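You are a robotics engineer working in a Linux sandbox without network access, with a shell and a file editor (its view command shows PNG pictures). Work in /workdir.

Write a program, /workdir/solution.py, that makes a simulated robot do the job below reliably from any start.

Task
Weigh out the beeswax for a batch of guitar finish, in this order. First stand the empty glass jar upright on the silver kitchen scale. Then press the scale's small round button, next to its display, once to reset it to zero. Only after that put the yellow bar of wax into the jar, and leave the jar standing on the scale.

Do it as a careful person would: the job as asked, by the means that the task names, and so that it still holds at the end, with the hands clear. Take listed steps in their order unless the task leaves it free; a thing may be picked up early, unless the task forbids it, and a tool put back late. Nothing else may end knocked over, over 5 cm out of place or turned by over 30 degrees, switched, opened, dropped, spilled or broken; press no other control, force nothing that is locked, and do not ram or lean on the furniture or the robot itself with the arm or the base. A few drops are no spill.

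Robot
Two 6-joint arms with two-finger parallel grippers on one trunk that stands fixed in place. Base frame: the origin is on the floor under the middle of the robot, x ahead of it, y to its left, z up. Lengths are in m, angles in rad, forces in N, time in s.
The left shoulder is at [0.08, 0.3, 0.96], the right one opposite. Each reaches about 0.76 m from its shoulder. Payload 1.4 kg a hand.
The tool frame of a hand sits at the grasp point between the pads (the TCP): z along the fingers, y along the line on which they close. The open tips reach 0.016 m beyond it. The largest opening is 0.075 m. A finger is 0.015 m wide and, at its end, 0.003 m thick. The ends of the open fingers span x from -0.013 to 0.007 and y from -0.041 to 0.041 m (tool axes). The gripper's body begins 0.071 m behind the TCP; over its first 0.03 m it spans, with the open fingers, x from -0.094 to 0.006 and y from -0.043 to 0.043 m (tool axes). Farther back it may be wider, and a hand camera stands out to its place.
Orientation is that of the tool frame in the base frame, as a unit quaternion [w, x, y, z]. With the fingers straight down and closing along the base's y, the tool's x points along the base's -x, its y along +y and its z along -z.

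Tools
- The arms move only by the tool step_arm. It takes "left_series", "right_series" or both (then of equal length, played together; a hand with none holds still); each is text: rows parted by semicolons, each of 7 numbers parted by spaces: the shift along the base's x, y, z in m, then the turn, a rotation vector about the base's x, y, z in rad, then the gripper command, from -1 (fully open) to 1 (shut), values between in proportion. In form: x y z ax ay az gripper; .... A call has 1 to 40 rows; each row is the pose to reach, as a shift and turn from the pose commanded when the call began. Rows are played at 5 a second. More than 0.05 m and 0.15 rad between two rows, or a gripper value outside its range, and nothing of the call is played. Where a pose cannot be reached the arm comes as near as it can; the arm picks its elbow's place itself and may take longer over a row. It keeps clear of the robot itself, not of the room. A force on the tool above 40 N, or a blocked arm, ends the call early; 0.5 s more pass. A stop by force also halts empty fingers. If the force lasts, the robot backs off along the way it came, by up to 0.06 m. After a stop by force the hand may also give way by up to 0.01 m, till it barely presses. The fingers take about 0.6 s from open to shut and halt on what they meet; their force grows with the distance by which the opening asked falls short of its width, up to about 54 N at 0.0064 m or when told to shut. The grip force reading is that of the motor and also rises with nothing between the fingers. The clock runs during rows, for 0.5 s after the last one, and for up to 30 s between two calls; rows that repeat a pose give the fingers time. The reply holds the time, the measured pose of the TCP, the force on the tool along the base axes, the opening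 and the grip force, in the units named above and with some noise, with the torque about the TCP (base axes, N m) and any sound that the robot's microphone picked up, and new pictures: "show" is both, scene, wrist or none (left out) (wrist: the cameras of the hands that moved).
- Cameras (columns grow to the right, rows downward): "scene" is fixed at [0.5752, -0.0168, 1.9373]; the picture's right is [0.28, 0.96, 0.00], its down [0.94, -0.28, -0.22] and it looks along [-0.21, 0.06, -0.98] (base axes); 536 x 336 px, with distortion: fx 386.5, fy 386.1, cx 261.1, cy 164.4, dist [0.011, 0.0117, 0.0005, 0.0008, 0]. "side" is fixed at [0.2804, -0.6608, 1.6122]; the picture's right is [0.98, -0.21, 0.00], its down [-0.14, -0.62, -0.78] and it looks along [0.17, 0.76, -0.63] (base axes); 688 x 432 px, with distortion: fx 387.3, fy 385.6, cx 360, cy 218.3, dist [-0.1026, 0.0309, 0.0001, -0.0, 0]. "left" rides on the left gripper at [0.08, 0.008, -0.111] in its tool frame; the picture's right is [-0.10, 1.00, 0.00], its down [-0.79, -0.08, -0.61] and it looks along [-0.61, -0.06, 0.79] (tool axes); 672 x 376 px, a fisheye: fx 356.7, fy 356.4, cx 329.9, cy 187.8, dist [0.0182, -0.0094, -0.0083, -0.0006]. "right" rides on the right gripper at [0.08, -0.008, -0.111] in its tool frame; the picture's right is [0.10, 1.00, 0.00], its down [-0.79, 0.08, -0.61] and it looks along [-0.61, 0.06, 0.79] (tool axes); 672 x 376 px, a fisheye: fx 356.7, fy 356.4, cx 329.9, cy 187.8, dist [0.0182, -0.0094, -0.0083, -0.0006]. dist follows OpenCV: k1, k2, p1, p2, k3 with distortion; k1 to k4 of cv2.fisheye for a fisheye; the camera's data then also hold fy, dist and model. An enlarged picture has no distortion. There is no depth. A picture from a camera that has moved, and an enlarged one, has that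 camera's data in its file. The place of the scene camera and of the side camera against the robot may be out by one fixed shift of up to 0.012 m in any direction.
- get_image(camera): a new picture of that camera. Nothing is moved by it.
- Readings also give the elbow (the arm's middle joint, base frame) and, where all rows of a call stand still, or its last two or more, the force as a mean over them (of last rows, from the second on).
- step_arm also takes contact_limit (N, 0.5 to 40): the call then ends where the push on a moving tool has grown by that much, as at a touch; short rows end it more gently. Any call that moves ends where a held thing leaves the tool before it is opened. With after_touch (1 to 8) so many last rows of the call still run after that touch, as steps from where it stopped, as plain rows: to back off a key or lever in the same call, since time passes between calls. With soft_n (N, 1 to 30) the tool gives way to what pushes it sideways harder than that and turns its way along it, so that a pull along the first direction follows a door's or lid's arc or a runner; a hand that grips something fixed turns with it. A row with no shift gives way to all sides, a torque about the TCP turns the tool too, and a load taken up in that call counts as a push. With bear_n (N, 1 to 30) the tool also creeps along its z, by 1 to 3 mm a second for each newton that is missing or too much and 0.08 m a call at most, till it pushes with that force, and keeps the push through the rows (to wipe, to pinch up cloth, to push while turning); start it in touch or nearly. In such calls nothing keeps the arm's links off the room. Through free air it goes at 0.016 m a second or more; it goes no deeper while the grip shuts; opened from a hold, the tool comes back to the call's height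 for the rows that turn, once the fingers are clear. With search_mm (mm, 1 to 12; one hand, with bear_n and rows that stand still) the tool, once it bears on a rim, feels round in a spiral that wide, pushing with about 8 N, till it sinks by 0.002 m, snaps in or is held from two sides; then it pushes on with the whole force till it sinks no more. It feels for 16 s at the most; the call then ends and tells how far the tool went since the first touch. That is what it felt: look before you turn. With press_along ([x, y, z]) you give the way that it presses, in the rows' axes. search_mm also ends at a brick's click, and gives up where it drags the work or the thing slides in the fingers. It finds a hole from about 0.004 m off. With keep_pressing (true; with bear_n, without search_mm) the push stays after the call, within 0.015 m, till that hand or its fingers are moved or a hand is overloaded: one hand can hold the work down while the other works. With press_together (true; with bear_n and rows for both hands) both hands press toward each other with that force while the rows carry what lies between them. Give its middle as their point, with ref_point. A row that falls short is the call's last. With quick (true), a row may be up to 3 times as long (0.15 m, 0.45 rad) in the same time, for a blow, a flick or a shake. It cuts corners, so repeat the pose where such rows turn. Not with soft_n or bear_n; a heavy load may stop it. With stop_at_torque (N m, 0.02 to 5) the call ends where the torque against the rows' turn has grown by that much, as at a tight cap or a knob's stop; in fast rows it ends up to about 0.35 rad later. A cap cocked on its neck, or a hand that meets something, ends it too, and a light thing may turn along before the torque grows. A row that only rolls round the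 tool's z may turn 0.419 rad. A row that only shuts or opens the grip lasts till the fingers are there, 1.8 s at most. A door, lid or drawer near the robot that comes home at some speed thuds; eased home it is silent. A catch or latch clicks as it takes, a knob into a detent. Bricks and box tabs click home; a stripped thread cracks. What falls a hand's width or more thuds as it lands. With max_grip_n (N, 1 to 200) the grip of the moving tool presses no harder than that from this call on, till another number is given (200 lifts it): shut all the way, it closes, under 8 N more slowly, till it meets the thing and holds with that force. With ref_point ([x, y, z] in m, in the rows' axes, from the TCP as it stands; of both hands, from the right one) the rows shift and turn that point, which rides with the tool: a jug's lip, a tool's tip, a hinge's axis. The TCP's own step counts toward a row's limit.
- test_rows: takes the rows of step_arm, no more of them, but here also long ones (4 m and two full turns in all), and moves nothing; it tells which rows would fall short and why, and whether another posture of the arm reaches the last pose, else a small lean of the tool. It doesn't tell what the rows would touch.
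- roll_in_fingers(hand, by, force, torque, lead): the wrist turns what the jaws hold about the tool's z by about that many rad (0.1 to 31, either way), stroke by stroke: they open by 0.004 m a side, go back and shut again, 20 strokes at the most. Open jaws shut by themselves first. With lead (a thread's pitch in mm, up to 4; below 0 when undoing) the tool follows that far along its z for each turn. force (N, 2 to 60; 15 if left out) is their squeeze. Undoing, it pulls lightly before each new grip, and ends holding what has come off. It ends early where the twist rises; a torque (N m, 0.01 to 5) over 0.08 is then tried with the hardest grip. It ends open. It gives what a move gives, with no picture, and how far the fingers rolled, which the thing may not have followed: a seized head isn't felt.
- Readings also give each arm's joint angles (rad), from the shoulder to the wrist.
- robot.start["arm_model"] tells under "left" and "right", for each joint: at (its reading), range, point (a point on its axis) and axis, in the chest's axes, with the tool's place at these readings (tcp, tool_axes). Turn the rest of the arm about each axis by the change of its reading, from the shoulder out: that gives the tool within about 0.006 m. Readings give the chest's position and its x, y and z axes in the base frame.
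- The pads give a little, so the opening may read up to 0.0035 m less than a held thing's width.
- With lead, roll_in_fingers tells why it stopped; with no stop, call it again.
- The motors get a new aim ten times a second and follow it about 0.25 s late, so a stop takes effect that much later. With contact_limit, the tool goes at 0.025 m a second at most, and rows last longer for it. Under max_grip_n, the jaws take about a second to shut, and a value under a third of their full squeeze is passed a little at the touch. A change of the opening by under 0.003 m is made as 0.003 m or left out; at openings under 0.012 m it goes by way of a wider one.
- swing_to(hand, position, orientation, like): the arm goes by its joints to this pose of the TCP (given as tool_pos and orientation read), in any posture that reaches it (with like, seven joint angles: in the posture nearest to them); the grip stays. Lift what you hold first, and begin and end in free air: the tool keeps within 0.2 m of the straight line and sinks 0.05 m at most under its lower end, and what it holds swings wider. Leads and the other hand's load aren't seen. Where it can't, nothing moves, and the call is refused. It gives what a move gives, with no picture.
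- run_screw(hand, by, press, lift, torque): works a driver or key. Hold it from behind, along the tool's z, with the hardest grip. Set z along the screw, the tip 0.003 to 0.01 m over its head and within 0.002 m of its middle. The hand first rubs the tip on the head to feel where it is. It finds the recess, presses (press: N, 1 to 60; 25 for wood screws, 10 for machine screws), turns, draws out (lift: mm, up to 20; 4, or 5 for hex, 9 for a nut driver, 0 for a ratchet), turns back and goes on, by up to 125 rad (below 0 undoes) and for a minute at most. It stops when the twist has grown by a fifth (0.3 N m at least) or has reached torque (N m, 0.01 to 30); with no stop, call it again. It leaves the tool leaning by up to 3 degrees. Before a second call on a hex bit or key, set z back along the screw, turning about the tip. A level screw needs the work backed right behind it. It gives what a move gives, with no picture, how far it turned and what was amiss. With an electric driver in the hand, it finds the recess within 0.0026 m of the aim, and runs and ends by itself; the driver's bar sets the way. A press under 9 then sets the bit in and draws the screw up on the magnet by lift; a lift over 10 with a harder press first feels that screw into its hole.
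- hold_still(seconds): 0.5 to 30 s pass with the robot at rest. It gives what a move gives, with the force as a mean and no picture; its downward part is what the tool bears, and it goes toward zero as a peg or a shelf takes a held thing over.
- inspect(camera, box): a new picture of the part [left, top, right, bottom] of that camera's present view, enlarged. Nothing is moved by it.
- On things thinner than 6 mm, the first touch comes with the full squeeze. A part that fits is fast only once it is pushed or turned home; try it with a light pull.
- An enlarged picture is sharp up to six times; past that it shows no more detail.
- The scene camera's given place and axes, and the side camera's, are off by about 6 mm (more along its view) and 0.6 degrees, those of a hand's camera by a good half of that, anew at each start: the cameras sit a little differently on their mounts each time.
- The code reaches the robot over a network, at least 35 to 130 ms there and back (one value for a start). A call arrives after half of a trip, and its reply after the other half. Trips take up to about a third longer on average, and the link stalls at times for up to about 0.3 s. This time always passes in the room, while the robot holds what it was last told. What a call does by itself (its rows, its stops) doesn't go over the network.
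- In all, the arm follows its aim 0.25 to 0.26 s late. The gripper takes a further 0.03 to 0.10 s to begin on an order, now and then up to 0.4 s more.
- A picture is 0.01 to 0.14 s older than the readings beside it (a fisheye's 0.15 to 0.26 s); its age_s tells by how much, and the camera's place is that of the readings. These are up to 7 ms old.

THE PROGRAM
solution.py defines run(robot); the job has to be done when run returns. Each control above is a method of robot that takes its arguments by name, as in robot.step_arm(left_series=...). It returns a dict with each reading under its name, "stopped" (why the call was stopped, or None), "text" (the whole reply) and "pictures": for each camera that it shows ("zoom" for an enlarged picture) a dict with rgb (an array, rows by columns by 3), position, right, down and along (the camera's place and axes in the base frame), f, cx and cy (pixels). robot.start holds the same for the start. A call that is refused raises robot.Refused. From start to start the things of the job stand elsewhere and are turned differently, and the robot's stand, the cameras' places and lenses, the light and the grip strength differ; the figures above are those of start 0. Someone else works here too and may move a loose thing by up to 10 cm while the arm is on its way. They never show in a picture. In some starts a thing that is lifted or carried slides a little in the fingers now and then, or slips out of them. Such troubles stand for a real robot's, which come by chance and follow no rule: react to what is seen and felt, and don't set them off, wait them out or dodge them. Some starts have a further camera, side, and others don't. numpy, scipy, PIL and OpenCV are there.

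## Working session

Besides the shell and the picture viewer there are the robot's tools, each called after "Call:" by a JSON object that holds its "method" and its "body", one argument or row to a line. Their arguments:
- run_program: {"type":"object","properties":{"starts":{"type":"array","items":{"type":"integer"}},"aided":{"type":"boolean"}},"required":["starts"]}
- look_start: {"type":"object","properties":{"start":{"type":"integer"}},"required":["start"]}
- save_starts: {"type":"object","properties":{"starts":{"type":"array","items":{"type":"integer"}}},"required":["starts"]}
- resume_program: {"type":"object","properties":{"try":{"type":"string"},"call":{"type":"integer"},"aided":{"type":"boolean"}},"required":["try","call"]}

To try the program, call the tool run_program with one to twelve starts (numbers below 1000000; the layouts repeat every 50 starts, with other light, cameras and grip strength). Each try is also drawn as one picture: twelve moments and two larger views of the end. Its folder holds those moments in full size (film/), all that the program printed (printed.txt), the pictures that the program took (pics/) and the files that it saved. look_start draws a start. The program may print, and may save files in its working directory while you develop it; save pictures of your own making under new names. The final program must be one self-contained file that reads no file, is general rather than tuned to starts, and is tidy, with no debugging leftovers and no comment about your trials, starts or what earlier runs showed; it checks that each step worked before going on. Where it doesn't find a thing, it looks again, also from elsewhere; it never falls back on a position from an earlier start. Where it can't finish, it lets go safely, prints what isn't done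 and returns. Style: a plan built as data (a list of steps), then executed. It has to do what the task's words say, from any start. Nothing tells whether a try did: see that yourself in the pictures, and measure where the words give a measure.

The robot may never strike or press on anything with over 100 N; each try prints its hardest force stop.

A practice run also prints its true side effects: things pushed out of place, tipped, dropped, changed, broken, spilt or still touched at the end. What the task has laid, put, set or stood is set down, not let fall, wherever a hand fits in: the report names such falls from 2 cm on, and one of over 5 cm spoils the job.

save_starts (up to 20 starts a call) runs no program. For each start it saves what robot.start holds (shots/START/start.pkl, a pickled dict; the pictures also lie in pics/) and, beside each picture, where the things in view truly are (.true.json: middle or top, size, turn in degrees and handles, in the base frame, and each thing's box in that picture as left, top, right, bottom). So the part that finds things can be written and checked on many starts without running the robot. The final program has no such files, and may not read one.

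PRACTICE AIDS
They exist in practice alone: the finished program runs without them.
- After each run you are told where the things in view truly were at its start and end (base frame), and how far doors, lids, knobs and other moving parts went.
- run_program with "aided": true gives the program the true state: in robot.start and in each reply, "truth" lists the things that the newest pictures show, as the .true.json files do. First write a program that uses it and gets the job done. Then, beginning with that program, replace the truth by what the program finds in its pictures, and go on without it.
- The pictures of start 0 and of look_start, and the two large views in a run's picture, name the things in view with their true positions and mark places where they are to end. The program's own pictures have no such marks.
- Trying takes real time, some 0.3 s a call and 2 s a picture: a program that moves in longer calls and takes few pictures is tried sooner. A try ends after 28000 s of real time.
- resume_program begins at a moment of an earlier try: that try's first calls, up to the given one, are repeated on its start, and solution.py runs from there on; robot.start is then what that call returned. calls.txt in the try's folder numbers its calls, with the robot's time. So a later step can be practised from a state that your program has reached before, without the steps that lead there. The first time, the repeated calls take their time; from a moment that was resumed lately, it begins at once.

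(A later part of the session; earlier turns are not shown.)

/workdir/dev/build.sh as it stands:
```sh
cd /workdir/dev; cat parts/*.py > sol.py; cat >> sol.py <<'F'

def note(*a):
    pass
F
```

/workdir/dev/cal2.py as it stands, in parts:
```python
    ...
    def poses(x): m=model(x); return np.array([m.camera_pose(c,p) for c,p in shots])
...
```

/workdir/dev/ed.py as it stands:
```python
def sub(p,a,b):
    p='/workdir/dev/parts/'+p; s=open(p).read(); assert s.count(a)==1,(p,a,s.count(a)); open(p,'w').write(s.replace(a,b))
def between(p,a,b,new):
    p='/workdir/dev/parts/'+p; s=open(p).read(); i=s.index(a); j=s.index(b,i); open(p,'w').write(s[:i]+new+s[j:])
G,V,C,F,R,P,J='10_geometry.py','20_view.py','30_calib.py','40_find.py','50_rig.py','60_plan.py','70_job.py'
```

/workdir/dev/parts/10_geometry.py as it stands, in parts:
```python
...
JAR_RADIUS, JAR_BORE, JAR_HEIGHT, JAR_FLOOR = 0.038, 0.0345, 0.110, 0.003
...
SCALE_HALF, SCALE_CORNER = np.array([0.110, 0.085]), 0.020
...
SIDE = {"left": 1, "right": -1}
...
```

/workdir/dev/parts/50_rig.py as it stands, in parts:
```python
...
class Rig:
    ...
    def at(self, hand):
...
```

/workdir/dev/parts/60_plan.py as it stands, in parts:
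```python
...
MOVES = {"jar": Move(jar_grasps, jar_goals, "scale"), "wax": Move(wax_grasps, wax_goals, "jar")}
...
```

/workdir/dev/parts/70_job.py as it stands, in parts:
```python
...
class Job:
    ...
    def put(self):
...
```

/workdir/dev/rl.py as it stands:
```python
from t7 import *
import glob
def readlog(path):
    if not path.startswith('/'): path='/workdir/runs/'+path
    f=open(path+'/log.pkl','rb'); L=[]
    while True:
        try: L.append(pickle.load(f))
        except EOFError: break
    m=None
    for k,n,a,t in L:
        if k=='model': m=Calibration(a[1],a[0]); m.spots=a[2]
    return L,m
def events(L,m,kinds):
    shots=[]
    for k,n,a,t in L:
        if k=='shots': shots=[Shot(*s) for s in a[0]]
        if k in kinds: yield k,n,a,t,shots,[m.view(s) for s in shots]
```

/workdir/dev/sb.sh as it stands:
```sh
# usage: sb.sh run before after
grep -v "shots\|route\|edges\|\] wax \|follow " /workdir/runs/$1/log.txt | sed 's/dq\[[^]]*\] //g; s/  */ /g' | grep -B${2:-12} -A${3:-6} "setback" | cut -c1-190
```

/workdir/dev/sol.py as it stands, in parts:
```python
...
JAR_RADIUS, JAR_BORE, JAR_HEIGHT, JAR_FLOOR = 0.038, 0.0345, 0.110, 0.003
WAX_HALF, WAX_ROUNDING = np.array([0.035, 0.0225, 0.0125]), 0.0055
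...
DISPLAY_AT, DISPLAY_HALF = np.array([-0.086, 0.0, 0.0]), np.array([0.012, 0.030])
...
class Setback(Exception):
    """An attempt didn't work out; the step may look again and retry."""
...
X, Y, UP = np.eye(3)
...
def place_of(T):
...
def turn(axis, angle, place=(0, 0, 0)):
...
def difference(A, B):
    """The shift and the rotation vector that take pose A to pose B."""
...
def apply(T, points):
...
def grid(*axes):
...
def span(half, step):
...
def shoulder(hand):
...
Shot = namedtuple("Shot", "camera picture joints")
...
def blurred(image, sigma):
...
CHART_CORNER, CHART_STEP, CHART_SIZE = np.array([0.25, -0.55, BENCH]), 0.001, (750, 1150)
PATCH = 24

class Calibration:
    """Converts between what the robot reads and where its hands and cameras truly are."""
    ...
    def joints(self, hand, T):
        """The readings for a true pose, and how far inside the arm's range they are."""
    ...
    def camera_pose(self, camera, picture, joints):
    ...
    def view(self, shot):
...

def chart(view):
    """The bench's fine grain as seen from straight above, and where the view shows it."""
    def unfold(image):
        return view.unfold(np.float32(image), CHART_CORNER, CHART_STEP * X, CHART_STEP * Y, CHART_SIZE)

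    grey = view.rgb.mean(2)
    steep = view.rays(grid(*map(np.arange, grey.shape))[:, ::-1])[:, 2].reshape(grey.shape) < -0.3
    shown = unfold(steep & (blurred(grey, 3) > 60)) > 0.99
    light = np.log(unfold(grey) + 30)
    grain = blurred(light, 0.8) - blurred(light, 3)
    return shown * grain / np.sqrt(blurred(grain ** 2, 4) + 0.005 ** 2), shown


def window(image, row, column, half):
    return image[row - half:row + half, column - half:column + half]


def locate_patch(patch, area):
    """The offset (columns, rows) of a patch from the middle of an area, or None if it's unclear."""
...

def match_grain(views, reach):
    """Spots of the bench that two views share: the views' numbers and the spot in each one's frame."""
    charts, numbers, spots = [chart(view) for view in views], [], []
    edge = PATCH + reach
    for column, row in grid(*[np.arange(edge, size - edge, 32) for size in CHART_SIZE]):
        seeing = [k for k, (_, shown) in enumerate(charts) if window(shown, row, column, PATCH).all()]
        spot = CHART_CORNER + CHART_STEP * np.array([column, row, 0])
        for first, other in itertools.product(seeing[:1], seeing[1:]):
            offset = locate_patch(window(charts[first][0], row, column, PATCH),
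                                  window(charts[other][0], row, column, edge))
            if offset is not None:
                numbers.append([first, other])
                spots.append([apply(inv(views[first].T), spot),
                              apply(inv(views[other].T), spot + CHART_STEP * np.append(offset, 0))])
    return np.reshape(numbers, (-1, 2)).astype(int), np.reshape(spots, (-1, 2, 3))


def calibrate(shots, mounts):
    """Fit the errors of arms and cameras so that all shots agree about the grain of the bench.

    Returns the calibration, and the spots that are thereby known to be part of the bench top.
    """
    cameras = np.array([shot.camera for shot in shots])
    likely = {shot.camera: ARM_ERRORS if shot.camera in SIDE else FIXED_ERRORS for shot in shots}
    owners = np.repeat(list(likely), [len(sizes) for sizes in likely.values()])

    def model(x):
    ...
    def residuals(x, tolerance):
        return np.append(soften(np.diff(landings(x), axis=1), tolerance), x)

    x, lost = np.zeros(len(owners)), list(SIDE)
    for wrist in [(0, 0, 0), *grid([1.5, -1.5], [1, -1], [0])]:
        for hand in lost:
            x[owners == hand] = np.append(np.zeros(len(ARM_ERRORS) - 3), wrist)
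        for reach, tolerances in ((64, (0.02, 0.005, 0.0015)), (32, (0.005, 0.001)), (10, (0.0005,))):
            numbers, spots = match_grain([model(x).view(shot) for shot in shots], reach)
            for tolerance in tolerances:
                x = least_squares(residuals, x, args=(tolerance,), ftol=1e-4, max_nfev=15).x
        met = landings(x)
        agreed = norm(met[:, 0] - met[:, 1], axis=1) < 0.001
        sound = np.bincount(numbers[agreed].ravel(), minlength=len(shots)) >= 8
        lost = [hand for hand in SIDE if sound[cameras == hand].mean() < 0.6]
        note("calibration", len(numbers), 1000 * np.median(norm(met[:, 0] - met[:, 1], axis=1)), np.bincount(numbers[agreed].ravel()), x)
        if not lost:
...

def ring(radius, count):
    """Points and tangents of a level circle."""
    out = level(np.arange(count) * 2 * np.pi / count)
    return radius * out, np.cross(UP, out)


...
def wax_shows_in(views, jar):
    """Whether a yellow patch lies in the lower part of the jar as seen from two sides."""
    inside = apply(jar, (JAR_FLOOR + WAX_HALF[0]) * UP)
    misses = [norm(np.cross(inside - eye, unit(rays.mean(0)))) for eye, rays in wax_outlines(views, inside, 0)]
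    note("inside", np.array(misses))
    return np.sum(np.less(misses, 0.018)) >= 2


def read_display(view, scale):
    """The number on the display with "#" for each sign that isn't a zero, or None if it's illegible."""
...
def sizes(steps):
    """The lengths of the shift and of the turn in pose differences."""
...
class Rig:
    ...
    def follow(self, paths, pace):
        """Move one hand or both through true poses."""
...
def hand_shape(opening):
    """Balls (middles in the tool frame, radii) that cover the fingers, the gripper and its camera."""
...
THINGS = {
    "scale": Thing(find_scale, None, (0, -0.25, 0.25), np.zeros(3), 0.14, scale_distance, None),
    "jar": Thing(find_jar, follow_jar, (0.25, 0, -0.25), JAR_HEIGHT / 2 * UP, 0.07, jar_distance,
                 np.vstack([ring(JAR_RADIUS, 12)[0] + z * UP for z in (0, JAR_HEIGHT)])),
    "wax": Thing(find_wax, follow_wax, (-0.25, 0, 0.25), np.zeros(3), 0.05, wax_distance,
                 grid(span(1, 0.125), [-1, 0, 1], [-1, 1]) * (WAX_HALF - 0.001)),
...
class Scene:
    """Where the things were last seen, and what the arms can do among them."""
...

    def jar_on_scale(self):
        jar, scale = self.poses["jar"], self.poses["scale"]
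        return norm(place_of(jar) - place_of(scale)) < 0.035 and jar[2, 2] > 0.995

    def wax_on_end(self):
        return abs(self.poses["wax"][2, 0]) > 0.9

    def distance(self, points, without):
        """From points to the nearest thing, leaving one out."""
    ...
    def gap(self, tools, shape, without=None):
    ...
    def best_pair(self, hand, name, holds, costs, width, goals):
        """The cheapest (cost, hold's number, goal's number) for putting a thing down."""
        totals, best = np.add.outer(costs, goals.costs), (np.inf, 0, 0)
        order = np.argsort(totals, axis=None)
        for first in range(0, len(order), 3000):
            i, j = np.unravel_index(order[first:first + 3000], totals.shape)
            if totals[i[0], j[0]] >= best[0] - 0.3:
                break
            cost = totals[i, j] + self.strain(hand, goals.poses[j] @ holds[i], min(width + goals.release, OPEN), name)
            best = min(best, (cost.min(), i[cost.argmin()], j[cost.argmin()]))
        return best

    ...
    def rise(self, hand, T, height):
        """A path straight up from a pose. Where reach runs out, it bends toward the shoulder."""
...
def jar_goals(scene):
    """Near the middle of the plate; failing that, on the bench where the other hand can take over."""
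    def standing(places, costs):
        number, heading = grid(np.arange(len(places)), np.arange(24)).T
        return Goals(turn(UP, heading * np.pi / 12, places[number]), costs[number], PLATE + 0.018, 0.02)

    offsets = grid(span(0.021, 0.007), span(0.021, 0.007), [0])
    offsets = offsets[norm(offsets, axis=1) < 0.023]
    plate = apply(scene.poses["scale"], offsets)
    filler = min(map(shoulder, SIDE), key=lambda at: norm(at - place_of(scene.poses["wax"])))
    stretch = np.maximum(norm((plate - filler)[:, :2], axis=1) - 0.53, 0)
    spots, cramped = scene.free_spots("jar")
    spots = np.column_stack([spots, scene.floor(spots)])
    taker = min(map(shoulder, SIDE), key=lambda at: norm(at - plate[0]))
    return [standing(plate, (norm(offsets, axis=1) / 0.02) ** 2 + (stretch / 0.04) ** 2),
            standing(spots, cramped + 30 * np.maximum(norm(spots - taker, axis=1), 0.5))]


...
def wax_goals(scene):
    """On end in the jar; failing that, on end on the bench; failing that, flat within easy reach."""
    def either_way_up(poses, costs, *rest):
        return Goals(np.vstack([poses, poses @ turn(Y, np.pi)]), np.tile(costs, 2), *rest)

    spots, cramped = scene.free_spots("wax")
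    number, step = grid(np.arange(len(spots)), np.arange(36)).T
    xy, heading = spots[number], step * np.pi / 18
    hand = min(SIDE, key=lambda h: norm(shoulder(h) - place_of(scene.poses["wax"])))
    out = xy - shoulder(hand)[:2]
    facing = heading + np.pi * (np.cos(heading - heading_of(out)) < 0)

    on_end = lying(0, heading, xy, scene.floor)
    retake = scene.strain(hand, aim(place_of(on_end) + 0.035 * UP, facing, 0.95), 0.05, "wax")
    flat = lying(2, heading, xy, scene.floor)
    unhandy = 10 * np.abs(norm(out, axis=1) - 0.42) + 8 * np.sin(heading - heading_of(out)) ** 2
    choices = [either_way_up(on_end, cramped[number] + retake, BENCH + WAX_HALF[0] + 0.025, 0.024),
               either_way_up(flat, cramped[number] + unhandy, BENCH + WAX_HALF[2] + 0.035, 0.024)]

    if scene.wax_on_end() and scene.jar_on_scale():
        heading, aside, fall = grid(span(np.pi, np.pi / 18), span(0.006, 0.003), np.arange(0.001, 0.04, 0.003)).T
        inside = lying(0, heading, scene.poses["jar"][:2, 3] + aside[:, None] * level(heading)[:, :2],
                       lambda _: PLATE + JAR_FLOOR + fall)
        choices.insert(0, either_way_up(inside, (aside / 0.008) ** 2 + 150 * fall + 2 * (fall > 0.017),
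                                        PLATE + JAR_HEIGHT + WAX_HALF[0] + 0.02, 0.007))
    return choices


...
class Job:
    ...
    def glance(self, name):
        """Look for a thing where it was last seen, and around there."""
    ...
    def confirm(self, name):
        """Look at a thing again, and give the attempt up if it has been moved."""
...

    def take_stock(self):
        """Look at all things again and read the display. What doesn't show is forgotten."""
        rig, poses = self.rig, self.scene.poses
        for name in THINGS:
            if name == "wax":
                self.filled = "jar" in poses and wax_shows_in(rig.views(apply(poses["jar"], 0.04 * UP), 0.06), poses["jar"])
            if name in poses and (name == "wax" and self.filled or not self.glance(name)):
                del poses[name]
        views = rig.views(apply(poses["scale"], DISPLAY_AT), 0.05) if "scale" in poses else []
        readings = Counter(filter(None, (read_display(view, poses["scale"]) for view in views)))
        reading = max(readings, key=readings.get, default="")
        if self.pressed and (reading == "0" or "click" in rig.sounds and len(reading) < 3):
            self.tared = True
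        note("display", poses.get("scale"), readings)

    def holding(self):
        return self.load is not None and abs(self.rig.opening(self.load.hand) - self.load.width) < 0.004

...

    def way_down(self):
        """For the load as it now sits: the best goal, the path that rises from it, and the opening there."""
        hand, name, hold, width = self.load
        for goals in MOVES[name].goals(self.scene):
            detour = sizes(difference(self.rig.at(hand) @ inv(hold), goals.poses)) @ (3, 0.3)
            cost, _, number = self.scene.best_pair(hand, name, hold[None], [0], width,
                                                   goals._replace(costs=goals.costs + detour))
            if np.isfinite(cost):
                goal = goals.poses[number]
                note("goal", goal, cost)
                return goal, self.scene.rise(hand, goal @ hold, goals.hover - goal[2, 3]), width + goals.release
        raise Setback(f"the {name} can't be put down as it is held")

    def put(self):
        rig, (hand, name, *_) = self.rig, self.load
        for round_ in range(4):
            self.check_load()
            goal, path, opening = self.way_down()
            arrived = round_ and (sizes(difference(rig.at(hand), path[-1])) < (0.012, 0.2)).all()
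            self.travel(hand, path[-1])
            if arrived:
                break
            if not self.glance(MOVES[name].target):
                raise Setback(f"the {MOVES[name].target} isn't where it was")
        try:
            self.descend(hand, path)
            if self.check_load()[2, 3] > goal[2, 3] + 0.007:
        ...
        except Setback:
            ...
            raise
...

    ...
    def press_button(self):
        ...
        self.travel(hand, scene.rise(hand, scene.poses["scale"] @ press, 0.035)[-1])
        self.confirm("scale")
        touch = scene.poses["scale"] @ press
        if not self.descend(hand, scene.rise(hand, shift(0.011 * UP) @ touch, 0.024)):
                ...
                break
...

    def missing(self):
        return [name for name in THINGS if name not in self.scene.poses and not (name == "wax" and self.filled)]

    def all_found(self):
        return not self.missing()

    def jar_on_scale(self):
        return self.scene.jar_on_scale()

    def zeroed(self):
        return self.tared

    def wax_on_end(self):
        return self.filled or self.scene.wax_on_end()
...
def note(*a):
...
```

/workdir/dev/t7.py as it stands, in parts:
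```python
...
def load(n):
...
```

```bash
cd /workdir/dev; cat > r8.py <<'F'
from rl import *
import sol
L,m=readlog(sys.argv[1]); N=int(sys.argv[2]); sc=Scene(m,m.spots)
np.set_printoptions(precision=3,suppress=True,linewidth=200)
for k,n,a,t in L:
    if n>N: break
    if k=='spot' and a[4]: sc.poses[a[0]]=a[3]
    if k=='carry': c=a[0]
    if k=='held': held=a
hold=inv(held[3])@held[2]; print(c[3]); print(hold)
g=wax_goals(sc)[0]
for H in (c[3],hold):
    tools=g.poses@H; q,room=m.joints(c[1],tools); gap=sc.gap(tools,hand_shape(0.025+g.release),'wax')
    ok=room>0.05; print(ok.sum(),(gap>0.0025).sum(),(ok&(gap>0.0025)).sum(),gap[ok].max(),room[gap>0.0025].max())
    i=np.argmax(np.where(ok,gap,-1)); print(g.poses[i][:3,3],q[i]); P,r=hand_shape(0.032); d=sc.distance(apply(tools[i],P),'wax')-r; print(P[d.argmin()],d.min())
F
python3 r8.py 012_start12 301
```

```text
[[ 0.597  0.     0.802 -0.039]
 [-0.802  0.     0.597  0.003]
 [-0.    -1.     0.     0.   ]
 [ 0.     0.     0.     1.   ]]
[[ 0.551 -0.026  0.834 -0.036]
 [-0.834  0.015  0.551  0.007]
 [-0.027 -1.    -0.013  0.001]
 [ 0.     0.     0.     1.   ]]
254 1184 71 0.010652237311931708 0.15010479656289655
[ 0.491 -0.001  0.993] [ 0.573  0.798  0.574  1.189  1.501 -0.093]
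[ 0.006  0.022 -0.005] 0.010652237311931708
29 592 0 -0.000793829492088706 -0.004657128640997987
[0.493 0.002 0.957] [0.586 0.847 0.626 1.142 1.597 0.087]
[ 0.006 -0.031 -0.031] -0.000793829492088706
```

```bash
cd /workdir/dev; cat > e3.py <<'F'
from ed import *
between(J,'    def way_down(','    def put(','''    def way_down(self):
        """For the load as it now sits: the best goal, the path that rises from it, and the opening there."""
        hand, name, hold, width = self.load
        tilts = span(0.1, 0.05)
        holds = turn(hold[:3, 1], tilts) @ hold
        for goals in MOVES[name].goals(self.scene):
            detour = np.sqrt(sizes(difference(self.rig.at(hand) @ inv(hold), goals.poses))) @ (2.5, 0.5)
            cost, i, j = self.scene.best_pair(hand, name, holds, (tilts / 0.03) ** 2, width,
                                              goals._replace(costs=goals.costs + detour))
            if np.isfinite(cost):
                goal = goals.poses[j]
                note("goal", goal, round(float(cost), 1), float(tilts[i]))
                return goal, self.scene.rise(hand, goal @ holds[i], goals.hover - goal[2, 3]), width + goals.release
        raise Setback(f"the {name} can't be put down as it is held")

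''')
between(P,'    def jar_on_scale(','    def wax_on_end(','''    def jar_on_scale(self, within=SCALE_HALF - JAR_RADIUS):
        offset = apply(inv(self.poses["scale"]), place_of(self.poses["jar"]))
        return (np.abs(offset[:2]) < within).all()

    def nearest_hand(self, name):
        return min(SIDE, key=lambda hand: norm(shoulder(hand) - place_of(self.poses[name])))

''')
sub(P,'''    filler = min(map(shoulder, SIDE), key=lambda at: norm(at - place_of(scene.poses["wax"])))
''','''    filler, taker = (shoulder(scene.nearest_hand(name)) for name in ("wax", "scale"))
''')
sub(P,'''    taker = min(map(shoulder, SIDE), key=lambda at: norm(at - plate[0]))
''','')
sub(P,'''min(SIDE, key=lambda h: norm(shoulder(h) - place_of(scene.poses["wax"])))''','scene.nearest_hand("wax")')
F
python3 e3.py; grep -n "filled\|jar_on_scale" parts/*.py
```

```text
parts/60_plan.py:61:    def jar_on_scale(self, within=SCALE_HALF - JAR_RADIUS):
parts/60_plan.py:211:    if scene.wax_on_end() and scene.jar_on_scale():
parts/70_job.py:27:        self.pressed = self.tared = self.filled = False
parts/70_job.py:58:                self.filled = "jar" in poses and wax_shows_in(rig.views(apply(poses["jar"], 0.04 * UP), 0.06), poses["jar"])
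parts/70_job.py:59:            if name in poses and (name == "wax" and self.filled or not self.glance(name)):
parts/70_job.py:248:        return [name for name in THINGS if name not in self.scene.poses and not (name == "wax" and self.filled)]
parts/70_job.py:253:    def jar_on_scale(self):
parts/70_job.py:254:        return self.scene.jar_on_scale()
parts/70_job.py:260:        return self.filled or self.scene.wax_on_end()
parts/70_job.py:263:        return self.filled
parts/70_job.py:270:    Step("stand the jar on the scale", lambda job: job.move("jar"), Job.jar_on_scale, 7),
```

```bash
cd /workdir/dev; cat > e4.py <<'F'
from ed import *
between(J,'    def take_stock(','    def holding(','''    def display(self):
        """What most cameras read on the display; empty if none can."""
        scale = self.scene.poses["scale"]
        views = self.rig.views(apply(scale, DISPLAY_AT), 0.05)
        readings = Counter(filter(None, (read_display(view, scale) for view in views)))
        note("display", scale, readings)
        return max(readings, key=readings.get, default="")

    def take_stock(self):
        """Look at all things again and read the display. What doesn't show is forgotten."""
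        poses = self.scene.poses
        for name in THINGS:
            if name in poses and not self.glance(name):
                del poses[name]
        jar = poses.get("jar")
        self.filled = jar is not None and wax_shows_in(self.rig.views(place_of(jar @ WAX_IN_JAR), 0.06), jar)
        if self.filled:
            poses["wax"] = jar @ WAX_IN_JAR
        elif self.pressed and "scale" in poses:
            reading = self.display()
            self.tared = len(reading) < 3 and (self.tared or reading == "0" or "click" in self.rig.sounds)

''')
between(J,'    def missing(','    def zeroed(','''    def missing(self):
        return [name for name in THINGS if name not in self.scene.poses]

    def all_found(self):
        return not self.missing()

    def jar_placed(self):
        """In the middle of the plate or, once that is zeroed, anywhere on it where it can be filled."""
        scene = self.scene
        handy = norm(place_of(scene.poses["jar"]) - shoulder(scene.nearest_hand("wax"))) < 0.63
        return scene.jar_on_scale() if self.filled or self.tared and handy else scene.jar_on_scale(within=0.03)

''')
sub(J,'self.filled or self.scene.wax_on_end()','self.scene.wax_on_end()')
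sub(J,'Job.jar_on_scale','Job.jar_placed')
sub(J,'''        self.confirm("scale")
''','''        self.confirm("jar")
        self.confirm("scale")
''')
sub(F,'inside = apply(jar, (JAR_FLOOR + WAX_HALF[0]) * UP)','inside = place_of(jar @ WAX_IN_JAR)')
sub(F,'''def ring(radius, count):''','''WAX_IN_JAR = turn(Y, np.pi / 2, (JAR_FLOOR + WAX_HALF[0]) * UP)


def ring(radius, count):''')
F
python3 e4.py; sh build.sh; python3 -c "import sol"; ls ../shots | wc -l; for k in $(ls ../shots); do ls ../shots/$k/pics | grep -q side || echo -n "$k "; done
```

```text
30
```

Call:
{"method": "run_program", "body": {
  "starts": [16,17,18,19,20,22,23,24,25,26,27,29],
  "aided": true
}}

```text
start 16: the program did not end by itself; ended at 42 s after 59 calls; force stops 0; side effects: none; picture: runs/013_start16/film.png
truly, at the start (base frame, m): brush jar middle [0.547, 0.201, 0.955], turned -18.0 degrees; kitchen scale middle [0.497, -0.006, 0.909], turned -72.0 degrees; kitchen scale tare button middle [0.432, -0.084, 0.919], slid to -0.0 (shut 0.0, open 0.002); beeswax bar middle [0.534, -0.256, 0.912], turned -130.0 degrees; pencil middle [0.73, 0.207, 0.904], turned -82.0 degrees; try square middle [0.762, 0.483, 0.908], turned -88.0 degrees; eraser middle [0.75, 0.35, 0.906], turned -70.0 degrees
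truly, at the end (base frame, m): brush jar middle [0.547, 0.201, 0.955], turned -18.0 degrees; kitchen scale middle [0.497, -0.006, 0.909], turned -72.0 degrees; kitchen scale tare button middle [0.432, -0.084, 0.919], slid to -0.0 (shut 0.0, open 0.002); beeswax bar middle [0.534, -0.256, 0.912], turned -130.0 degrees
truly, parts that move: kitchen scale tare button slides from 0 (shut) to 2 (open) mm: -0 at the start, -0 to -0 on the way, -0 at the end

start 17: the program ran to its end; ended at 381 s after 340 calls; force stops 0; side effects: none; picture: runs/013_start17/film.png
truly, at the start (base frame, m): brush jar middle [0.586, 0.206, 0.955], turned -33.0 degrees; kitchen scale middle [0.515, -0.007, 0.909], turned -78.0 degrees; kitchen scale tare button middle [0.443, -0.079, 0.919], slid to -0.0 (shut 0.0, open 0.002); beeswax bar middle [0.451, -0.187, 0.912], turned 156.0 degrees; pencil middle [0.68, 0.207, 0.904], turned -82.0 degrees; try square middle [0.712, 0.483, 0.908], turned -88.0 degrees; eraser middle [0.7, 0.35, 0.906], turned -70.0 degrees
truly, at the end (base frame, m): brush jar middle [0.509, -0.008, 0.973], turned -34.0 degrees; kitchen scale middle [0.515, -0.007, 0.909], turned -78.0 degrees; kitchen scale tare button middle [0.443, -0.079, 0.919], slid to -0.0 (shut 0.0, open 0.002); beeswax bar middle [0.51, -0.006, 0.957], turned 98.0 degrees
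truly, parts that move: kitchen scale tare button slides from 0 (shut) to 2 (open) mm: -0 at the start, -0 to 2 on the way, -0 at the end; bevel tongue turns from 0 (shut) to 175 (open) degrees: 9 at the start, 9 to 9 on the way, 9 at the end
Done: the jar stands on the zeroed scale, with the wax in it.

start 18: the program ran to its end; ended at 320 s after 367 calls; force stops 0; side effects: none; picture: runs/013_start18/film.png
truly, at the start (base frame, m): brush jar middle [0.492, 0.261, 0.955], turned -140.0 degrees; kitchen scale middle [0.545, 0.01, 0.909], turned -88.0 degrees; kitchen scale tare button middle [0.461, -0.048, 0.919], slid to -0.0 (shut 0.0, open 0.002); beeswax bar middle [0.475, -0.199, 0.912], turned 23.0 degrees; pencil middle [0.73, 0.257, 0.904], turned -82.0 degrees
truly, at the end (base frame, m): brush jar middle [0.538, 0.01, 0.973], turned -157.0 degrees; kitchen scale middle [0.545, 0.01, 0.909], turned -88.0 degrees; kitchen scale tare button middle [0.461, -0.048, 0.919], slid to -0.0 (shut 0.0, open 0.002); beeswax bar middle [0.539, 0.012, 0.957], turned -111.0 degrees
truly, parts that move: kitchen scale tare button slides from 0 (shut) to 2 (open) mm: -0 at the start, -0 to 2 on the way, -0 at the end
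Setback (stand the jar on the scale): the jar isn't where it was
Done: the jar stands on the zeroed scale, with the wax in it.

start 19: the program did not end by itself; ended at 43 s after 56 calls; force stops 0; side effects: none; picture: runs/013_start19/film.png
truly, at the start (base frame, m): brush jar middle [0.544, 0.152, 0.955], turned 48.0 degrees; kitchen scale middle [0.504, -0.059, 0.909], turned -75.0 degrees; kitchen scale tare button middle [0.435, -0.134, 0.919], slid to -0.0 (shut 0.0, open 0.002); beeswax bar middle [0.532, -0.331, 0.912], turned -92.0 degrees; pencil middle [0.68, 0.207, 0.904], turned -82.0 degrees; try square middle [0.712, 0.483, 0.908], turned -88.0 degrees; eraser middle [0.7, 0.35, 0.906], turned -70.0 degrees
truly, at the end (base frame, m): brush jar middle [0.544, 0.152, 0.955], turned 48.0 degrees; kitchen scale middle [0.504, -0.059, 0.909], turned -75.0 degrees; kitchen scale tare button middle [0.435, -0.134, 0.919], slid to -0.0 (shut 0.0, open 0.002); beeswax bar middle [0.532, -0.331, 0.912], turned -92.0 degrees
truly, parts that move: kitchen scale tare button slides from 0 (shut) to 2 (open) mm: -0 at the start, -0 to -0 on the way, -0 at the end

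start 20: the program ran to its end; ended at 303 s after 376 calls; force stops 0; side effects: none; picture: runs/013_start20/film.png
truly, at the start (base frame, m): brush jar middle [0.616, 0.181, 0.955], turned 128.0 degrees; kitchen scale middle [0.602, -0.02, 0.909], turned -72.0 degrees; kitchen scale tare button middle [0.537, -0.098, 0.919], slid to -0.0 (shut 0.0, open 0.002); beeswax bar middle [0.456, -0.274, 0.912], turned -75.0 degrees; pencil middle [0.73, 0.207, 0.904], turned -82.0 degrees; try square middle [0.762, 0.483, 0.908], turned -88.0 degrees; eraser middle [0.75, 0.35, 0.906], turned -70.0 degrees
truly, at the end (base frame, m): brush jar middle [0.579, -0.02, 0.973], turned 96.0 degrees; kitchen scale middle [0.602, -0.02, 0.909], turned -72.0 degrees; kitchen scale tare button middle [0.537, -0.098, 0.919], slid to -0.0 (shut 0.0, open 0.002); beeswax bar middle [0.575, -0.018, 0.957], turned 158.0 degrees
truly, parts that move: kitchen scale tare button slides from 0 (shut) to 2 (open) mm: -0 at the start, -0 to 2 on the way, -0 at the end
Setback (stand the wax on end): the wax isn't where it was
Done: the jar stands on the zeroed scale, with the wax in it.

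start 22: the program ran to its end; ended at 323 s after 384 calls; force stops 0; side effects: none; picture: runs/013_start22/film.png
truly, at the start (base frame, m): brush jar middle [0.579, 0.342, 0.955], turned 50.0 degrees; kitchen scale middle [0.552, 0.073, 0.909], turned -92.0 degrees; kitchen scale tare button middle [0.464, 0.021, 0.919], slid to -0.0 (shut 0.0, open 0.002); beeswax bar middle [0.481, -0.196, 0.912], turned -55.0 degrees; pencil middle [0.73, 0.257, 0.904], turned -82.0 degrees
truly, at the end (base frame, m): brush jar middle [0.544, 0.069, 0.973], turned 33.0 degrees; kitchen scale middle [0.552, 0.073, 0.909], turned -92.0 degrees; kitchen scale tare button middle [0.464, 0.021, 0.919], slid to -0.0 (shut 0.0, open 0.002); beeswax bar middle [0.552, 0.07, 0.957], turned -174.0 degrees
truly, parts that move: kitchen scale tare button slides from 0 (shut) to 2 (open) mm: -0 at the start, -0 to 2 on the way, -0 at the end
Setback (stand the jar on the scale): the scale isn't where it was
Done: the jar stands on the zeroed scale, with the wax in it.

start 23: the program ran to its end; ended at 443 s after 433 calls; force stops 0; side effects: none; picture: runs/013_start23/film.png
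truly, at the start (base frame, m): brush jar middle [0.55, 0.095, 0.955], turned 174.0 degrees; kitchen scale middle [0.62, -0.05, 0.909], turned -90.0 degrees; kitchen scale tare button middle [0.534, -0.105, 0.919], slid to -0.0 (shut 0.0, open 0.002); beeswax bar middle [0.633, -0.234, 0.912], turned 45.0 degrees; try square middle [0.762, 0.433, 0.908], turned -88.0 degrees; eraser middle [0.75, 0.3, 0.906], turned -70.0 degrees; pencil middle [0.73, 0.157, 0.904], turned -82.0 degrees
truly, at the end (base frame, m): brush jar middle [0.604, -0.057, 0.973], turned 174.0 degrees; kitchen scale middle [0.62, -0.05, 0.909], turned -90.0 degrees; kitchen scale tare button middle [0.534, -0.106, 0.919], slid to -0.0 (shut 0.0, open 0.002); beeswax bar middle [0.603, -0.062, 0.957], turned 73.0 degrees
truly, parts that move: kitchen scale tare button slides from 0 (shut) to 2 (open) mm: -0 at the start, -0 to 2 on the way, -0 at the end; bevel locking knob turns from 0 (shut) to 120 (open) degrees: 0 at the start, 0 to 0 on the way, 0 at the end; bevel tongue turns from 0 (shut) to 175 (open) degrees: 9 at the start, 9 to 9 on the way, 9 at the end
Done: the jar stands on the zeroed scale, with the wax in it.

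start 24: the program ran to its end; ended at 320 s after 385 calls; force stops 0; side effects: none; picture: runs/013_start24/film.png
truly, at the start (base frame, m): brush jar middle [0.587, 0.218, 0.955], turned 13.0 degrees; kitchen scale middle [0.515, -0.018, 0.909], turned -69.0 degrees; kitchen scale tare button middle [0.454, -0.1, 0.919], slid to -0.0 (shut 0.0, open 0.002); beeswax bar middle [0.565, -0.201, 0.912], turned -98.0 degrees; pencil middle [0.68, 0.207, 0.904], turned -82.0 degrees; try square middle [0.712, 0.483, 0.908], turned -88.0 degrees; eraser middle [0.7, 0.35, 0.906], turned -70.0 degrees
truly, at the end (base frame, m): brush jar middle [0.513, -0.017, 0.973], turned -6.0 degrees; kitchen scale middle [0.515, -0.018, 0.909], turned -69.0 degrees; kitchen scale tare button middle [0.454, -0.1, 0.919], slid to -0.0 (shut 0.0, open 0.002); beeswax bar middle [0.514, -0.017, 0.957], turned -23.0 degrees
truly, parts that move: kitchen scale tare button slides from 0 (shut) to 2 (open) mm: -0 at the start, -0 to 2 on the way, -0 at the end; bevel tongue turns from 0 (shut) to 175 (open) degrees: 9 at the start, 9 to 9 on the way, 9 at the end
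Setback (stand the wax on end): a move ended early (stopped in row 7 (right hand): the held thing left the tool; the commanded pose is now the measured one)
Done: the jar stands on the zeroed scale, with the wax in it.

start 25: the program did not end by itself; ended at 46 s after 59 calls; force stops 0; side effects: none; picture: runs/013_start25/film.png
truly, at the start (base frame, m): brush jar middle [0.676, 0.224, 0.955], turned -92.0 degrees; kitchen scale middle [0.593, -0.047, 0.909], turned -88.0 degrees; kitchen scale tare button middle [0.509, -0.105, 0.919], slid to -0.0 (shut 0.0, open 0.002); beeswax bar middle [0.5, -0.231, 0.912], turned -39.0 degrees; try square middle [0.812, 0.383, 0.908], turned -88.0 degrees; eraser middle [0.8, 0.25, 0.906], turned -70.0 degrees; pencil middle [0.78, 0.107, 0.904], turned -82.0 degrees
truly, at the end (base frame, m): brush jar middle [0.676, 0.224, 0.955], turned -92.0 degrees; kitchen scale middle [0.593, -0.047, 0.909], turned -88.0 degrees; kitchen scale tare button middle [0.509, -0.105, 0.919], slid to -0.0 (shut 0.0, open 0.002); beeswax bar middle [0.5, -0.231, 0.912], turned -39.0 degrees
truly, parts that move: kitchen scale tare button slides from 0 (shut) to 2 (open) mm: -0 at the start, -0 to -0 on the way, -0 at the end

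start 26: the program ran to its end; ended at 319 s after 390 calls; force stops 0; side effects: none; picture: runs/013_start26/film.png
truly, at the start (base frame, m): brush jar middle [0.597, 0.25, 0.955], turned 65.0 degrees; kitchen scale middle [0.562, -0.008, 0.909], turned -97.0 degrees; kitchen scale tare button middle [0.47, -0.052, 0.919], slid to -0.0 (shut 0.0, open 0.002); beeswax bar middle [0.401, -0.207, 0.912], turned 21.0 degrees; pencil middle [0.68, 0.207, 0.904], turned -82.0 degrees; try square middle [0.712, 0.483, 0.908], turned -88.0 degrees; eraser middle [0.7, 0.35, 0.906], turned -70.0 degrees
truly, at the end (base frame, m): brush jar middle [0.551, -0.013, 0.973], turned 47.0 degrees; kitchen scale middle [0.562, -0.008, 0.909], turned -97.0 degrees; kitchen scale tare button middle [0.47, -0.052, 0.919], slid to -0.0 (shut 0.0, open 0.002); beeswax bar middle [0.553, -0.01, 0.957], turned -120.0 degrees
truly, parts that move: kitchen scale tare button slides from 0 (shut) to 2 (open) mm: -0 at the start, -0 to 1.9 on the way, -0 at the end; bevel tongue turns from 0 (shut) to 175 (open) degrees: 9 at the start, 9 to 9 on the way, 9 at the end
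Setback (stand the jar on the scale): a move ended early (stopped in row 2 (left hand): the held thing left the tool; the commanded pose is now the measured one)
Done: the jar stands on the zeroed scale, with the wax in it.

start 27: the program ran to its end; ended at 298 s after 347 calls; force stops 0; side effects: none; picture: runs/013_start27/film.png
truly, at the start (base frame, m): brush jar middle [0.497, 0.233, 0.955], turned -155.0 degrees; kitchen scale middle [0.577, 0.04, 0.909], turned -83.0 degrees; kitchen scale tare button middle [0.499, -0.025, 0.919], slid to -0.0 (shut 0.0, open 0.002); beeswax bar middle [0.47, -0.172, 0.912], turned -91.0 degrees; pencil middle [0.68, 0.257, 0.904], turned -82.0 degrees; eraser middle [0.7, 0.4, 0.906], turned -70.0 degrees; try square middle [0.712, 0.533, 0.908], turned -88.0 degrees
truly, at the end (base frame, m): brush jar middle [0.557, 0.03, 0.973], turned -171.0 degrees; kitchen scale middle [0.577, 0.04, 0.909], turned -83.0 degrees; kitchen scale tare button middle [0.499, -0.025, 0.919], slid to -0.0 (shut 0.0, open 0.002); beeswax bar middle [0.549, 0.031, 0.957], turned 178.0 degrees
truly, parts that move: kitchen scale tare button slides from 0 (shut) to 2 (open) mm: -0 at the start, -0 to 2 on the way, -0 at the end
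Done: the jar stands on the zeroed scale, with the wax in it.

start 29: the program ran to its end; ended at 289 s after 335 calls; force stops 0; side effects: none; picture: runs/013_start29/film.png
truly, at the start (base frame, m): brush jar middle [0.593, 0.376, 0.955], turned 175.0 degrees; kitchen scale middle [0.515, 0.05, 0.909], turned -73.0 degrees; kitchen scale tare button middle [0.449, -0.028, 0.919], slid to -0.0 (shut 0.0, open 0.002); beeswax bar middle [0.625, -0.263, 0.912], turned 138.0 degrees; pencil middle [0.73, 0.257, 0.904], turned -82.0 degrees
truly, at the end (base frame, m): brush jar middle [0.509, 0.048, 0.973], turned 174.0 degrees; kitchen scale middle [0.515, 0.05, 0.909], turned -73.0 degrees; kitchen scale tare button middle [0.449, -0.028, 0.919], slid to -0.0 (shut 0.0, open 0.002); beeswax bar middle [0.511, 0.05, 0.957], turned 53.0 degrees
truly, parts that move: kitchen scale tare button slides from 0 (shut) to 2 (open) mm: -0 at the start, -0 to 2 on the way, -0 at the end
Done: the jar stands on the zeroed scale, with the wax in it.
```

```bash
cd /workdir; for k in 16 19 25; do echo == $k; ls -la runs/013_start$k | tail -8; cat runs/013_start$k/printed.txt | tail -5; tail -n 3 runs/013_start$k/log.txt | cut -c1-200; tail -n 3 runs/013_start$k/calls.txt; done; free -g; nproc; cat /sys/fs/cgroup/memory.max /sys/fs/cgroup/memory.events /sys/fs/cgroup/memory.peak 2>/dev/null; df -h /workdir | tail -1; du -sh runs; dmesg 2>/dev/null | tail -5
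```

```text
== 16
-rw-r--r--  1 agent agent     1059 Jan  1  1970 calls.txt
drwxr-xr-x  2 agent agent     4096 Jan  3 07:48 film
-rw-r--r--  1 agent agent  1369331 Jan  1  1970 film.png
-rw-r--r--  1 agent agent 41435362 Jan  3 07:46 log.pkl
-rw-r--r--  1 agent agent     5371 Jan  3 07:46 log.txt
drwxr-xr-x  2 agent agent     4096 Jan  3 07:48 pics
-rw-r--r--  1 agent agent        0 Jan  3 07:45 printed.txt
-rw-r--r--  1 agent agent       69 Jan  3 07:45 solution.py
[56] call t=40.8 l n4 [ 262.6  280.1 1169.4] dq[ -0.3  -2.1  15.7 -17.5   1.1   2.2] F[-1.2 -3.7 -4. ] w75.1 g0.0 r n4 [ 261.6 -280.5 1169.1] dq[-3.3  2.5  9.5 -6.9  1.1  4.8] F[ 0.7  3.2 -4.9] w75.1 
[57] call t=41.7 l n2 [ 261.9  280.4 1169.7] dq[ -3.1  -3.2  14.3 -14.7  -0.1   2. ] F[-0.3 -2.5 -3. ] w75.1 g0.1 r n2 [ 260.8 -280.6 1169.6] dq[-3.6 -0.5  9.  -5.6  0.7  0.3] F[ 0.8  2.  -1. ] w75.1 
[59] shots scene scene scene scene scene scene side side side side side side left right left right left right left right left right left right left right left right left right left right left right
57 41.7 s step_arm
58 41.8 s inspect
59 41.8 s inspect
== 19
-rw-r--r--  1 agent agent     1008 Jan  1  1970 calls.txt
drwxr-xr-x  2 agent agent     4096 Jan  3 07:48 film
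-rw-r--r--  1 agent agent  1478740 Jan  1  1970 film.png
-rw-r--r--  1 agent agent 38760791 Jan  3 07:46 log.pkl
-rw-r--r--  1 agent agent     5299 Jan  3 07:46 log.txt
drwxr-xr-x  2 agent agent     4096 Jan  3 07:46 pics
-rw-r--r--  1 agent agent        0 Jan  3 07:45 printed.txt
-rw-r--r--  1 agent agent       69 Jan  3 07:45 solution.py
[53] call t=42.1 l n4 [ 260.8  279.9 1169.7] dq[  0.2  -4.3  12.9 -10.3   1.    0.2] F[ 0.3 -3.2 -4.7] w74.9 g0.0 r n4 [ 260.8 -280.2 1171.5] dq[ 7.8  3.5 -2.5 -1.1 13.3  5.1] F[1.2 1.1 2.7] w74.9 g0.
[54] call t=43.1 l n2 [ 260.3  280.  1169.4] dq[-0.  -4.1 12.5 -7.4  1.5 -0.3] F[ 0.1 -2.3 -2.5] w74.9 g0.1 r n2 [ 260.7 -280.2 1171.5] dq[ 7.7  3.2 -2.4 -0.9 13.3  5. ] F[0.5 1.4 0.4] w74.9 g0.1   
[56] shots scene scene scene scene scene scene side side side left right left right left right left right left right left right left right left right left right left right left right
54 43.1 s step_arm
55 43.1 s inspect
56 43.2 s inspect
== 25
-rw-r--r--  1 agent agent     1062 Jan  1  1970 calls.txt
drwxr-xr-x  2 agent agent     4096 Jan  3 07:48 film
-rw-r--r--  1 agent agent  1342406 Jan  1  1970 film.png
-rw-r--r--  1 agent agent 41437221 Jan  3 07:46 log.pkl
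-rw-r--r--  1 agent agent     5360 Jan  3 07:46 log.txt
drwxr-xr-x  2 agent agent     4096 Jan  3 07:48 pics
-rw-r--r--  1 agent agent        0 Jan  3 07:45 printed.txt
-rw-r--r--  1 agent agent       69 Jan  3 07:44 solution.py
[56] call t=44.4 l n4 [ 262.8  282.  1172. ] dq[-9.1  8.2 -4.3 -4.4  0.7 -2.4] F[ 0.4 -3.5 -3.8] w75.1 g0.1 r n4 [ 260.5 -280.2 1169.2] dq[ 3.3 -0.9  9.7 -5.2  7.9  4.6] F[-0.6  2.7 -4.8] w75.1 g0.1  
[57] call t=45.4 l n2 [ 262.8  282.  1172. ] dq[-9.1  8.2 -4.3 -4.4  0.7 -2.4] F[ 0.1 -2.  -2.8] w75.1 g0.1 r n2 [ 260.5 -280.1 1169.2] dq[ 4.2 -0.9  9.8 -5.3  8.5  5.3] F[ 0.1  2.3 -2.5] w75.1 g0.0  
[59] shots scene scene scene scene scene scene side side side side side side left right left right left right left right left right left right left right left right left right left right left right
57 45.4 s step_arm
58 45.5 s inspect
59 45.7 s inspect
               total        used        free      shared  buff/cache   available
Mem:               3           0           2           0           1           3
Swap:              0           0           0
2
/dev/vda        252G   14G   69G  17% /
12G	runs
```

```bash
cd /workdir/dev; cat > e5.py <<'F'
from ed import *
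between(C,'def chart(view):','def window(','''def chart(view):
    """The bench's fine grain as seen from straight above; BLANK where the view doesn't show it well."""
    def unfold(image):
        return view.unfold(np.float32(image), CHART_CORNER, CHART_STEP * X, CHART_STEP * Y, CHART_SIZE)

    grey = view.rgb.mean(2)
    column, row, height = (int(v) for v in (view.eye - CHART_CORNER) / CHART_STEP)
    steep = cv2.circle(np.zeros(CHART_SIZE[::-1], np.uint8), (column, row), int(3.2 * height), 1, -1)
    shown = steep * unfold(blurred(grey, 3) > 60) > 0.99
    light = np.log(unfold(grey) + 30)
    grain = blurred(light, 0.8) - blurred(light, 3)
    grain *= 30 / np.sqrt(blurred(grain ** 2, 4) + 0.005 ** 2)
    return np.where(shown, np.clip(grain.round(), -127, 127), BLANK).astype(np.int8)


''')
between(C,'def match_grain(','def calibrate(','''def match_grain(model, shots, reach):
    """Spots of the bench that two shots share: the shots' numbers and the spot in each camera's frame."""
    charts = [chart(model.view(shot)) for shot in shots]
    into_camera = [inv(model.camera_pose(*shot)) for shot in shots]
    edge, numbers, spots = PATCH + reach, [], []
    for column, row in grid(*[np.arange(edge, size - edge, 32) for size in CHART_SIZE]):
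        seeing = [k for k, grain in enumerate(charts) if window(grain, row, column, PATCH).min() > BLANK]
        spot = CHART_CORNER + CHART_STEP * np.array([column, row, 0])
        for first, other in itertools.product(seeing[:1], seeing[1:]):
            patch, area = window(charts[first], row, column, PATCH), window(charts[other], row, column, edge)
            offset = locate_patch(np.float32(patch), np.float32(area * (area > BLANK)))
            if offset is not None:
                numbers.append([first, other])
                spots.append([apply(into_camera[first], spot),
                              apply(into_camera[other], spot + CHART_STEP * np.append(offset, 0))])
    return np.reshape(numbers, (-1, 2)).astype(int), np.reshape(spots, (-1, 2, 3))


''')
sub(C,'match_grain([model(x).view(shot) for shot in shots], reach)','match_grain(model(x), shots, reach)')
sub(C,'PATCH = 24','PATCH, BLANK = 24, -128')
sub(P,'''        order = np.argsort(totals, axis=None)
''','''        order = np.flatnonzero(np.isfinite(totals))
        order = order[totals.flat[order].argsort()]
''')
sub(P,'np.add.outer(costs, goals.costs), (np.inf, 0, 0)','np.add.outer(costs, goals.costs, dtype=np.float32), (np.inf, 0, 0)')
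F
python3 e5.py; sh build.sh; for k in 16 19 25; do python3 m1.py 013_start$k; done; cat p1.py
```

```text
import 90
loaded 129 {(672, 672, 3), (433, 688, 3), (332, 536, 3)} uint8
('calibration', 1736, np.float64(0.6417279299762494))
calibrated 192 cpu 13.858271099 wall 11.251106262207031 170
import 89
loaded 126 {(672, 672, 3), (433, 688, 3), (332, 536, 3)} uint8
('calibration', 1843, np.float64(0.6027168326014978))
calibrated 186 cpu 13.506200351 wall 10.766229391098022 191
import 90
loaded 129 {(672, 672, 3), (433, 688, 3), (332, 536, 3)} uint8
('calibration', 1674, np.float64(0.4587259871497895))
calibrated 191 cpu 12.242264457 wall 9.845280170440674 167
from t7 import *
from lay import layout
np.set_printoptions(precision=3)
def scene_of(n):
    t=layout(n); m=Calibration({})
    x0=min(t['kitchen scale']['centre'][0]-.08,t['beeswax bar']['centre'][0]-.02,t['brush jar']['centre'][0]-.02,.48)
    sc=Scene(m,grid(np.arange(x0,.9,.03),np.arange(-.37,.5,.03)))
    s=t['kitchen scale']
    sc.poses=dict(scale=turn(UP,np.radians(s['yaw']+90),[*s['centre'][:2],PLATE]),jar=shift([*t['brush jar']['centre'][:2],BENCH]),wax=turn(UP,np.radians(t['beeswax bar']['yaw']),[*t['beeswax bar']['centre'][:2],BENCH+.0125]))
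    return sc
def desc(T): return f'{place_of(T)} lean {np.arccos(-T[2,2]):.2f} hd {heading_of(T[:,2]):.2f} camup {T[2,0]:.1f}'
if __name__=='__main__':
  for n in map(int,sys.argv[1:]) if sys.argv[1:] else range(30):
    sc=scene_of(n); print('==',n)
    for name,gr,go in (('jar',lambda:jar_grasps(),jar_goals),('wax',lambda:wax_grasps(sc.poses['wax']),wax_goals)):
        for k in range(4):
            t=time.time()
            try: ch=go(sc); c=sc.best_carry(name,gr(),ch)
            except Setback as e: print('   ',name,e); break
            for tier,g in enumerate(ch):
                cost,i,j=sc.best_pair(c.hand,name,c.hold[None],np.zeros(1),c.width,g)
                if np.isfinite(cost): break
            A=sc.poses[name]@c.take; B=g.poses[j]@c.hold
            done=tier==0 and (name=='jar' or len(ch)==3)
            print(f'   {name} {c.hand[0]} tier {len(ch)-tier} cost {c.cost:.1f} w {c.width:.3f} skew {sizes(difference(c.take,c.hold))[1]:.2f}',desc(A),'->',desc(B),f'gap {sc.gap(B[None],hand_shape(c.width+g.release),name)[0]*1000:.1f}',f'fall {(g.poses[j][2,3]-.035-.921)*1000:.0f}' if done and name=='wax' else '',f'{time.time()-t:.1f}s')
            sc.poses[name]=g.poses[j]
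            if done: break
```

```bash
cd /workdir/dev; sed -i 's/c=sc.best_carry(name,gr(),ch)/c=sc.best_carry(name)/; s/{time.time()-t:.1f}s/{time.time()-t:.1f}s {resource.getrusage(0).ru_maxrss\/\/1024}MB/; 1a import resource' p1.py; python3 p1.py 0 23 28 | sed 's/\[[^]]*\] lean//g' | cut -c1-170; cat > m2.py <<'F'
import sys,pickle,resource,time,tracemalloc,numpy as np
from sol import *
f=open('/workdir/runs/'+sys.argv[1]+'/log.pkl','rb'); seen=set()
while True:
    try: k,n,a,t=pickle.load(f)
    except EOFError: break
    if k=='model': m=Calibration(a[1],a[0]); sc=Scene(m,a[2])
    if k=='shots': shots=[Shot(*s) for s in a[0]]
    if k in('spot','held') and (key:=(k,a[0],a[2] if k=='spot' else 0)) not in seen:
        seen.add(key); tracemalloc.start(); t0=time.process_time(); v=[m.view(s) for s in shots]
        THINGS[a[0]].find(v,a[1],a[2],sc.floor) if k=='spot' else THINGS[a[0]].follow(v,a[1],a[2])
        print(key,tracemalloc.get_traced_memory()[1]>>20,'MB',round(time.process_time()-t0,1),resource.getrusage(0).ru_maxrss//1024); del v; tracemalloc.stop()
F
python3 m2.py 013_start22
```

```text
== 0
   jar l tier 2 cost 1.5 w 0.006 skew 0.00  0.70 hd 0.00 camup -0.6 ->  0.70 hd -0.26 camup -0.6 gap 87.3  0.1s 104MB
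   wax r tier 2 cost 3.1 w 0.045 skew 0.00  0.56 hd 1.54 camup 0.5 ->  1.01 hd 0.87 camup -0.8 gap 10.9  2.7s 151MB
   wax r tier 3 cost 8.2 w 0.025 skew 0.00  0.64 hd -0.70 camup -0.6 ->  0.64 hd 0.52 camup -0.6 gap 2.6 fall 19 5.5s 151MB
== 23
   jar r tier 2 cost 4.8 w 0.006 skew 0.00  0.90 hd 0.35 camup -0.8 ->  0.90 hd 0.09 camup -0.8 gap 91.9  0.1s 151MB
   wax r tier 2 cost 3.0 w 0.045 skew 0.00  0.88 hd 0.79 camup -0.8 ->  0.69 hd 1.22 camup 0.6 gap 28.2  0.4s 151MB
   wax r tier 3 cost 9.2 w 0.025 skew 0.00  0.80 hd -0.35 camup -0.7 ->  0.80 hd 0.35 camup -0.7 gap 4.2 fall 28 3.9s 151MB
== 28
   jar l tier 2 cost 4.3 w 0.006 skew 0.00  0.95 hd -0.33 camup -0.8 ->  0.95 hd -0.33 camup -0.8 gap 87.6  0.1s 151MB
   wax r tier 1 cost 8.3 w 0.070 skew 0.00  0.80 hd 0.02 camup -0.7 ->  0.80 hd 1.40 camup -0.7 gap 3.6  1.1s 151MB
   wax r tier 2 cost 3.0 w 0.045 skew 0.00  0.88 hd -0.17 camup -0.8 ->  0.69 hd 1.22 camup 0.6 gap 28.2  4.5s 151MB
   wax r tier 3 cost 9.0 w 0.025 skew 0.00  0.80 hd -0.35 camup -0.7 ->  0.80 hd 0.52 camup -0.7 gap 4.1 fall 25 4.1s 151MB
('spot', 'scale', 0.22) 118 MB 3.1 223
('spot', 'scale', 0.015) 120 MB 0.4 227
('spot', 'jar', 0.22) 116 MB 1.3 227
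('spot', 'jar', 0.015) 120 MB 0.5 229
('spot', 'wax', 0.22) 26 MB 1.9 229
('spot', 'wax', 0.015) 26 MB 1.7 229
('held', 'jar', 0) 123 MB 1.0 231
('spot', 'scale', 0.12) 121 MB 1.9 231
('held', 'wax', 0) 26 MB 0.3 231
('spot', 'wax', 0.12) 26 MB 6.4 231
```

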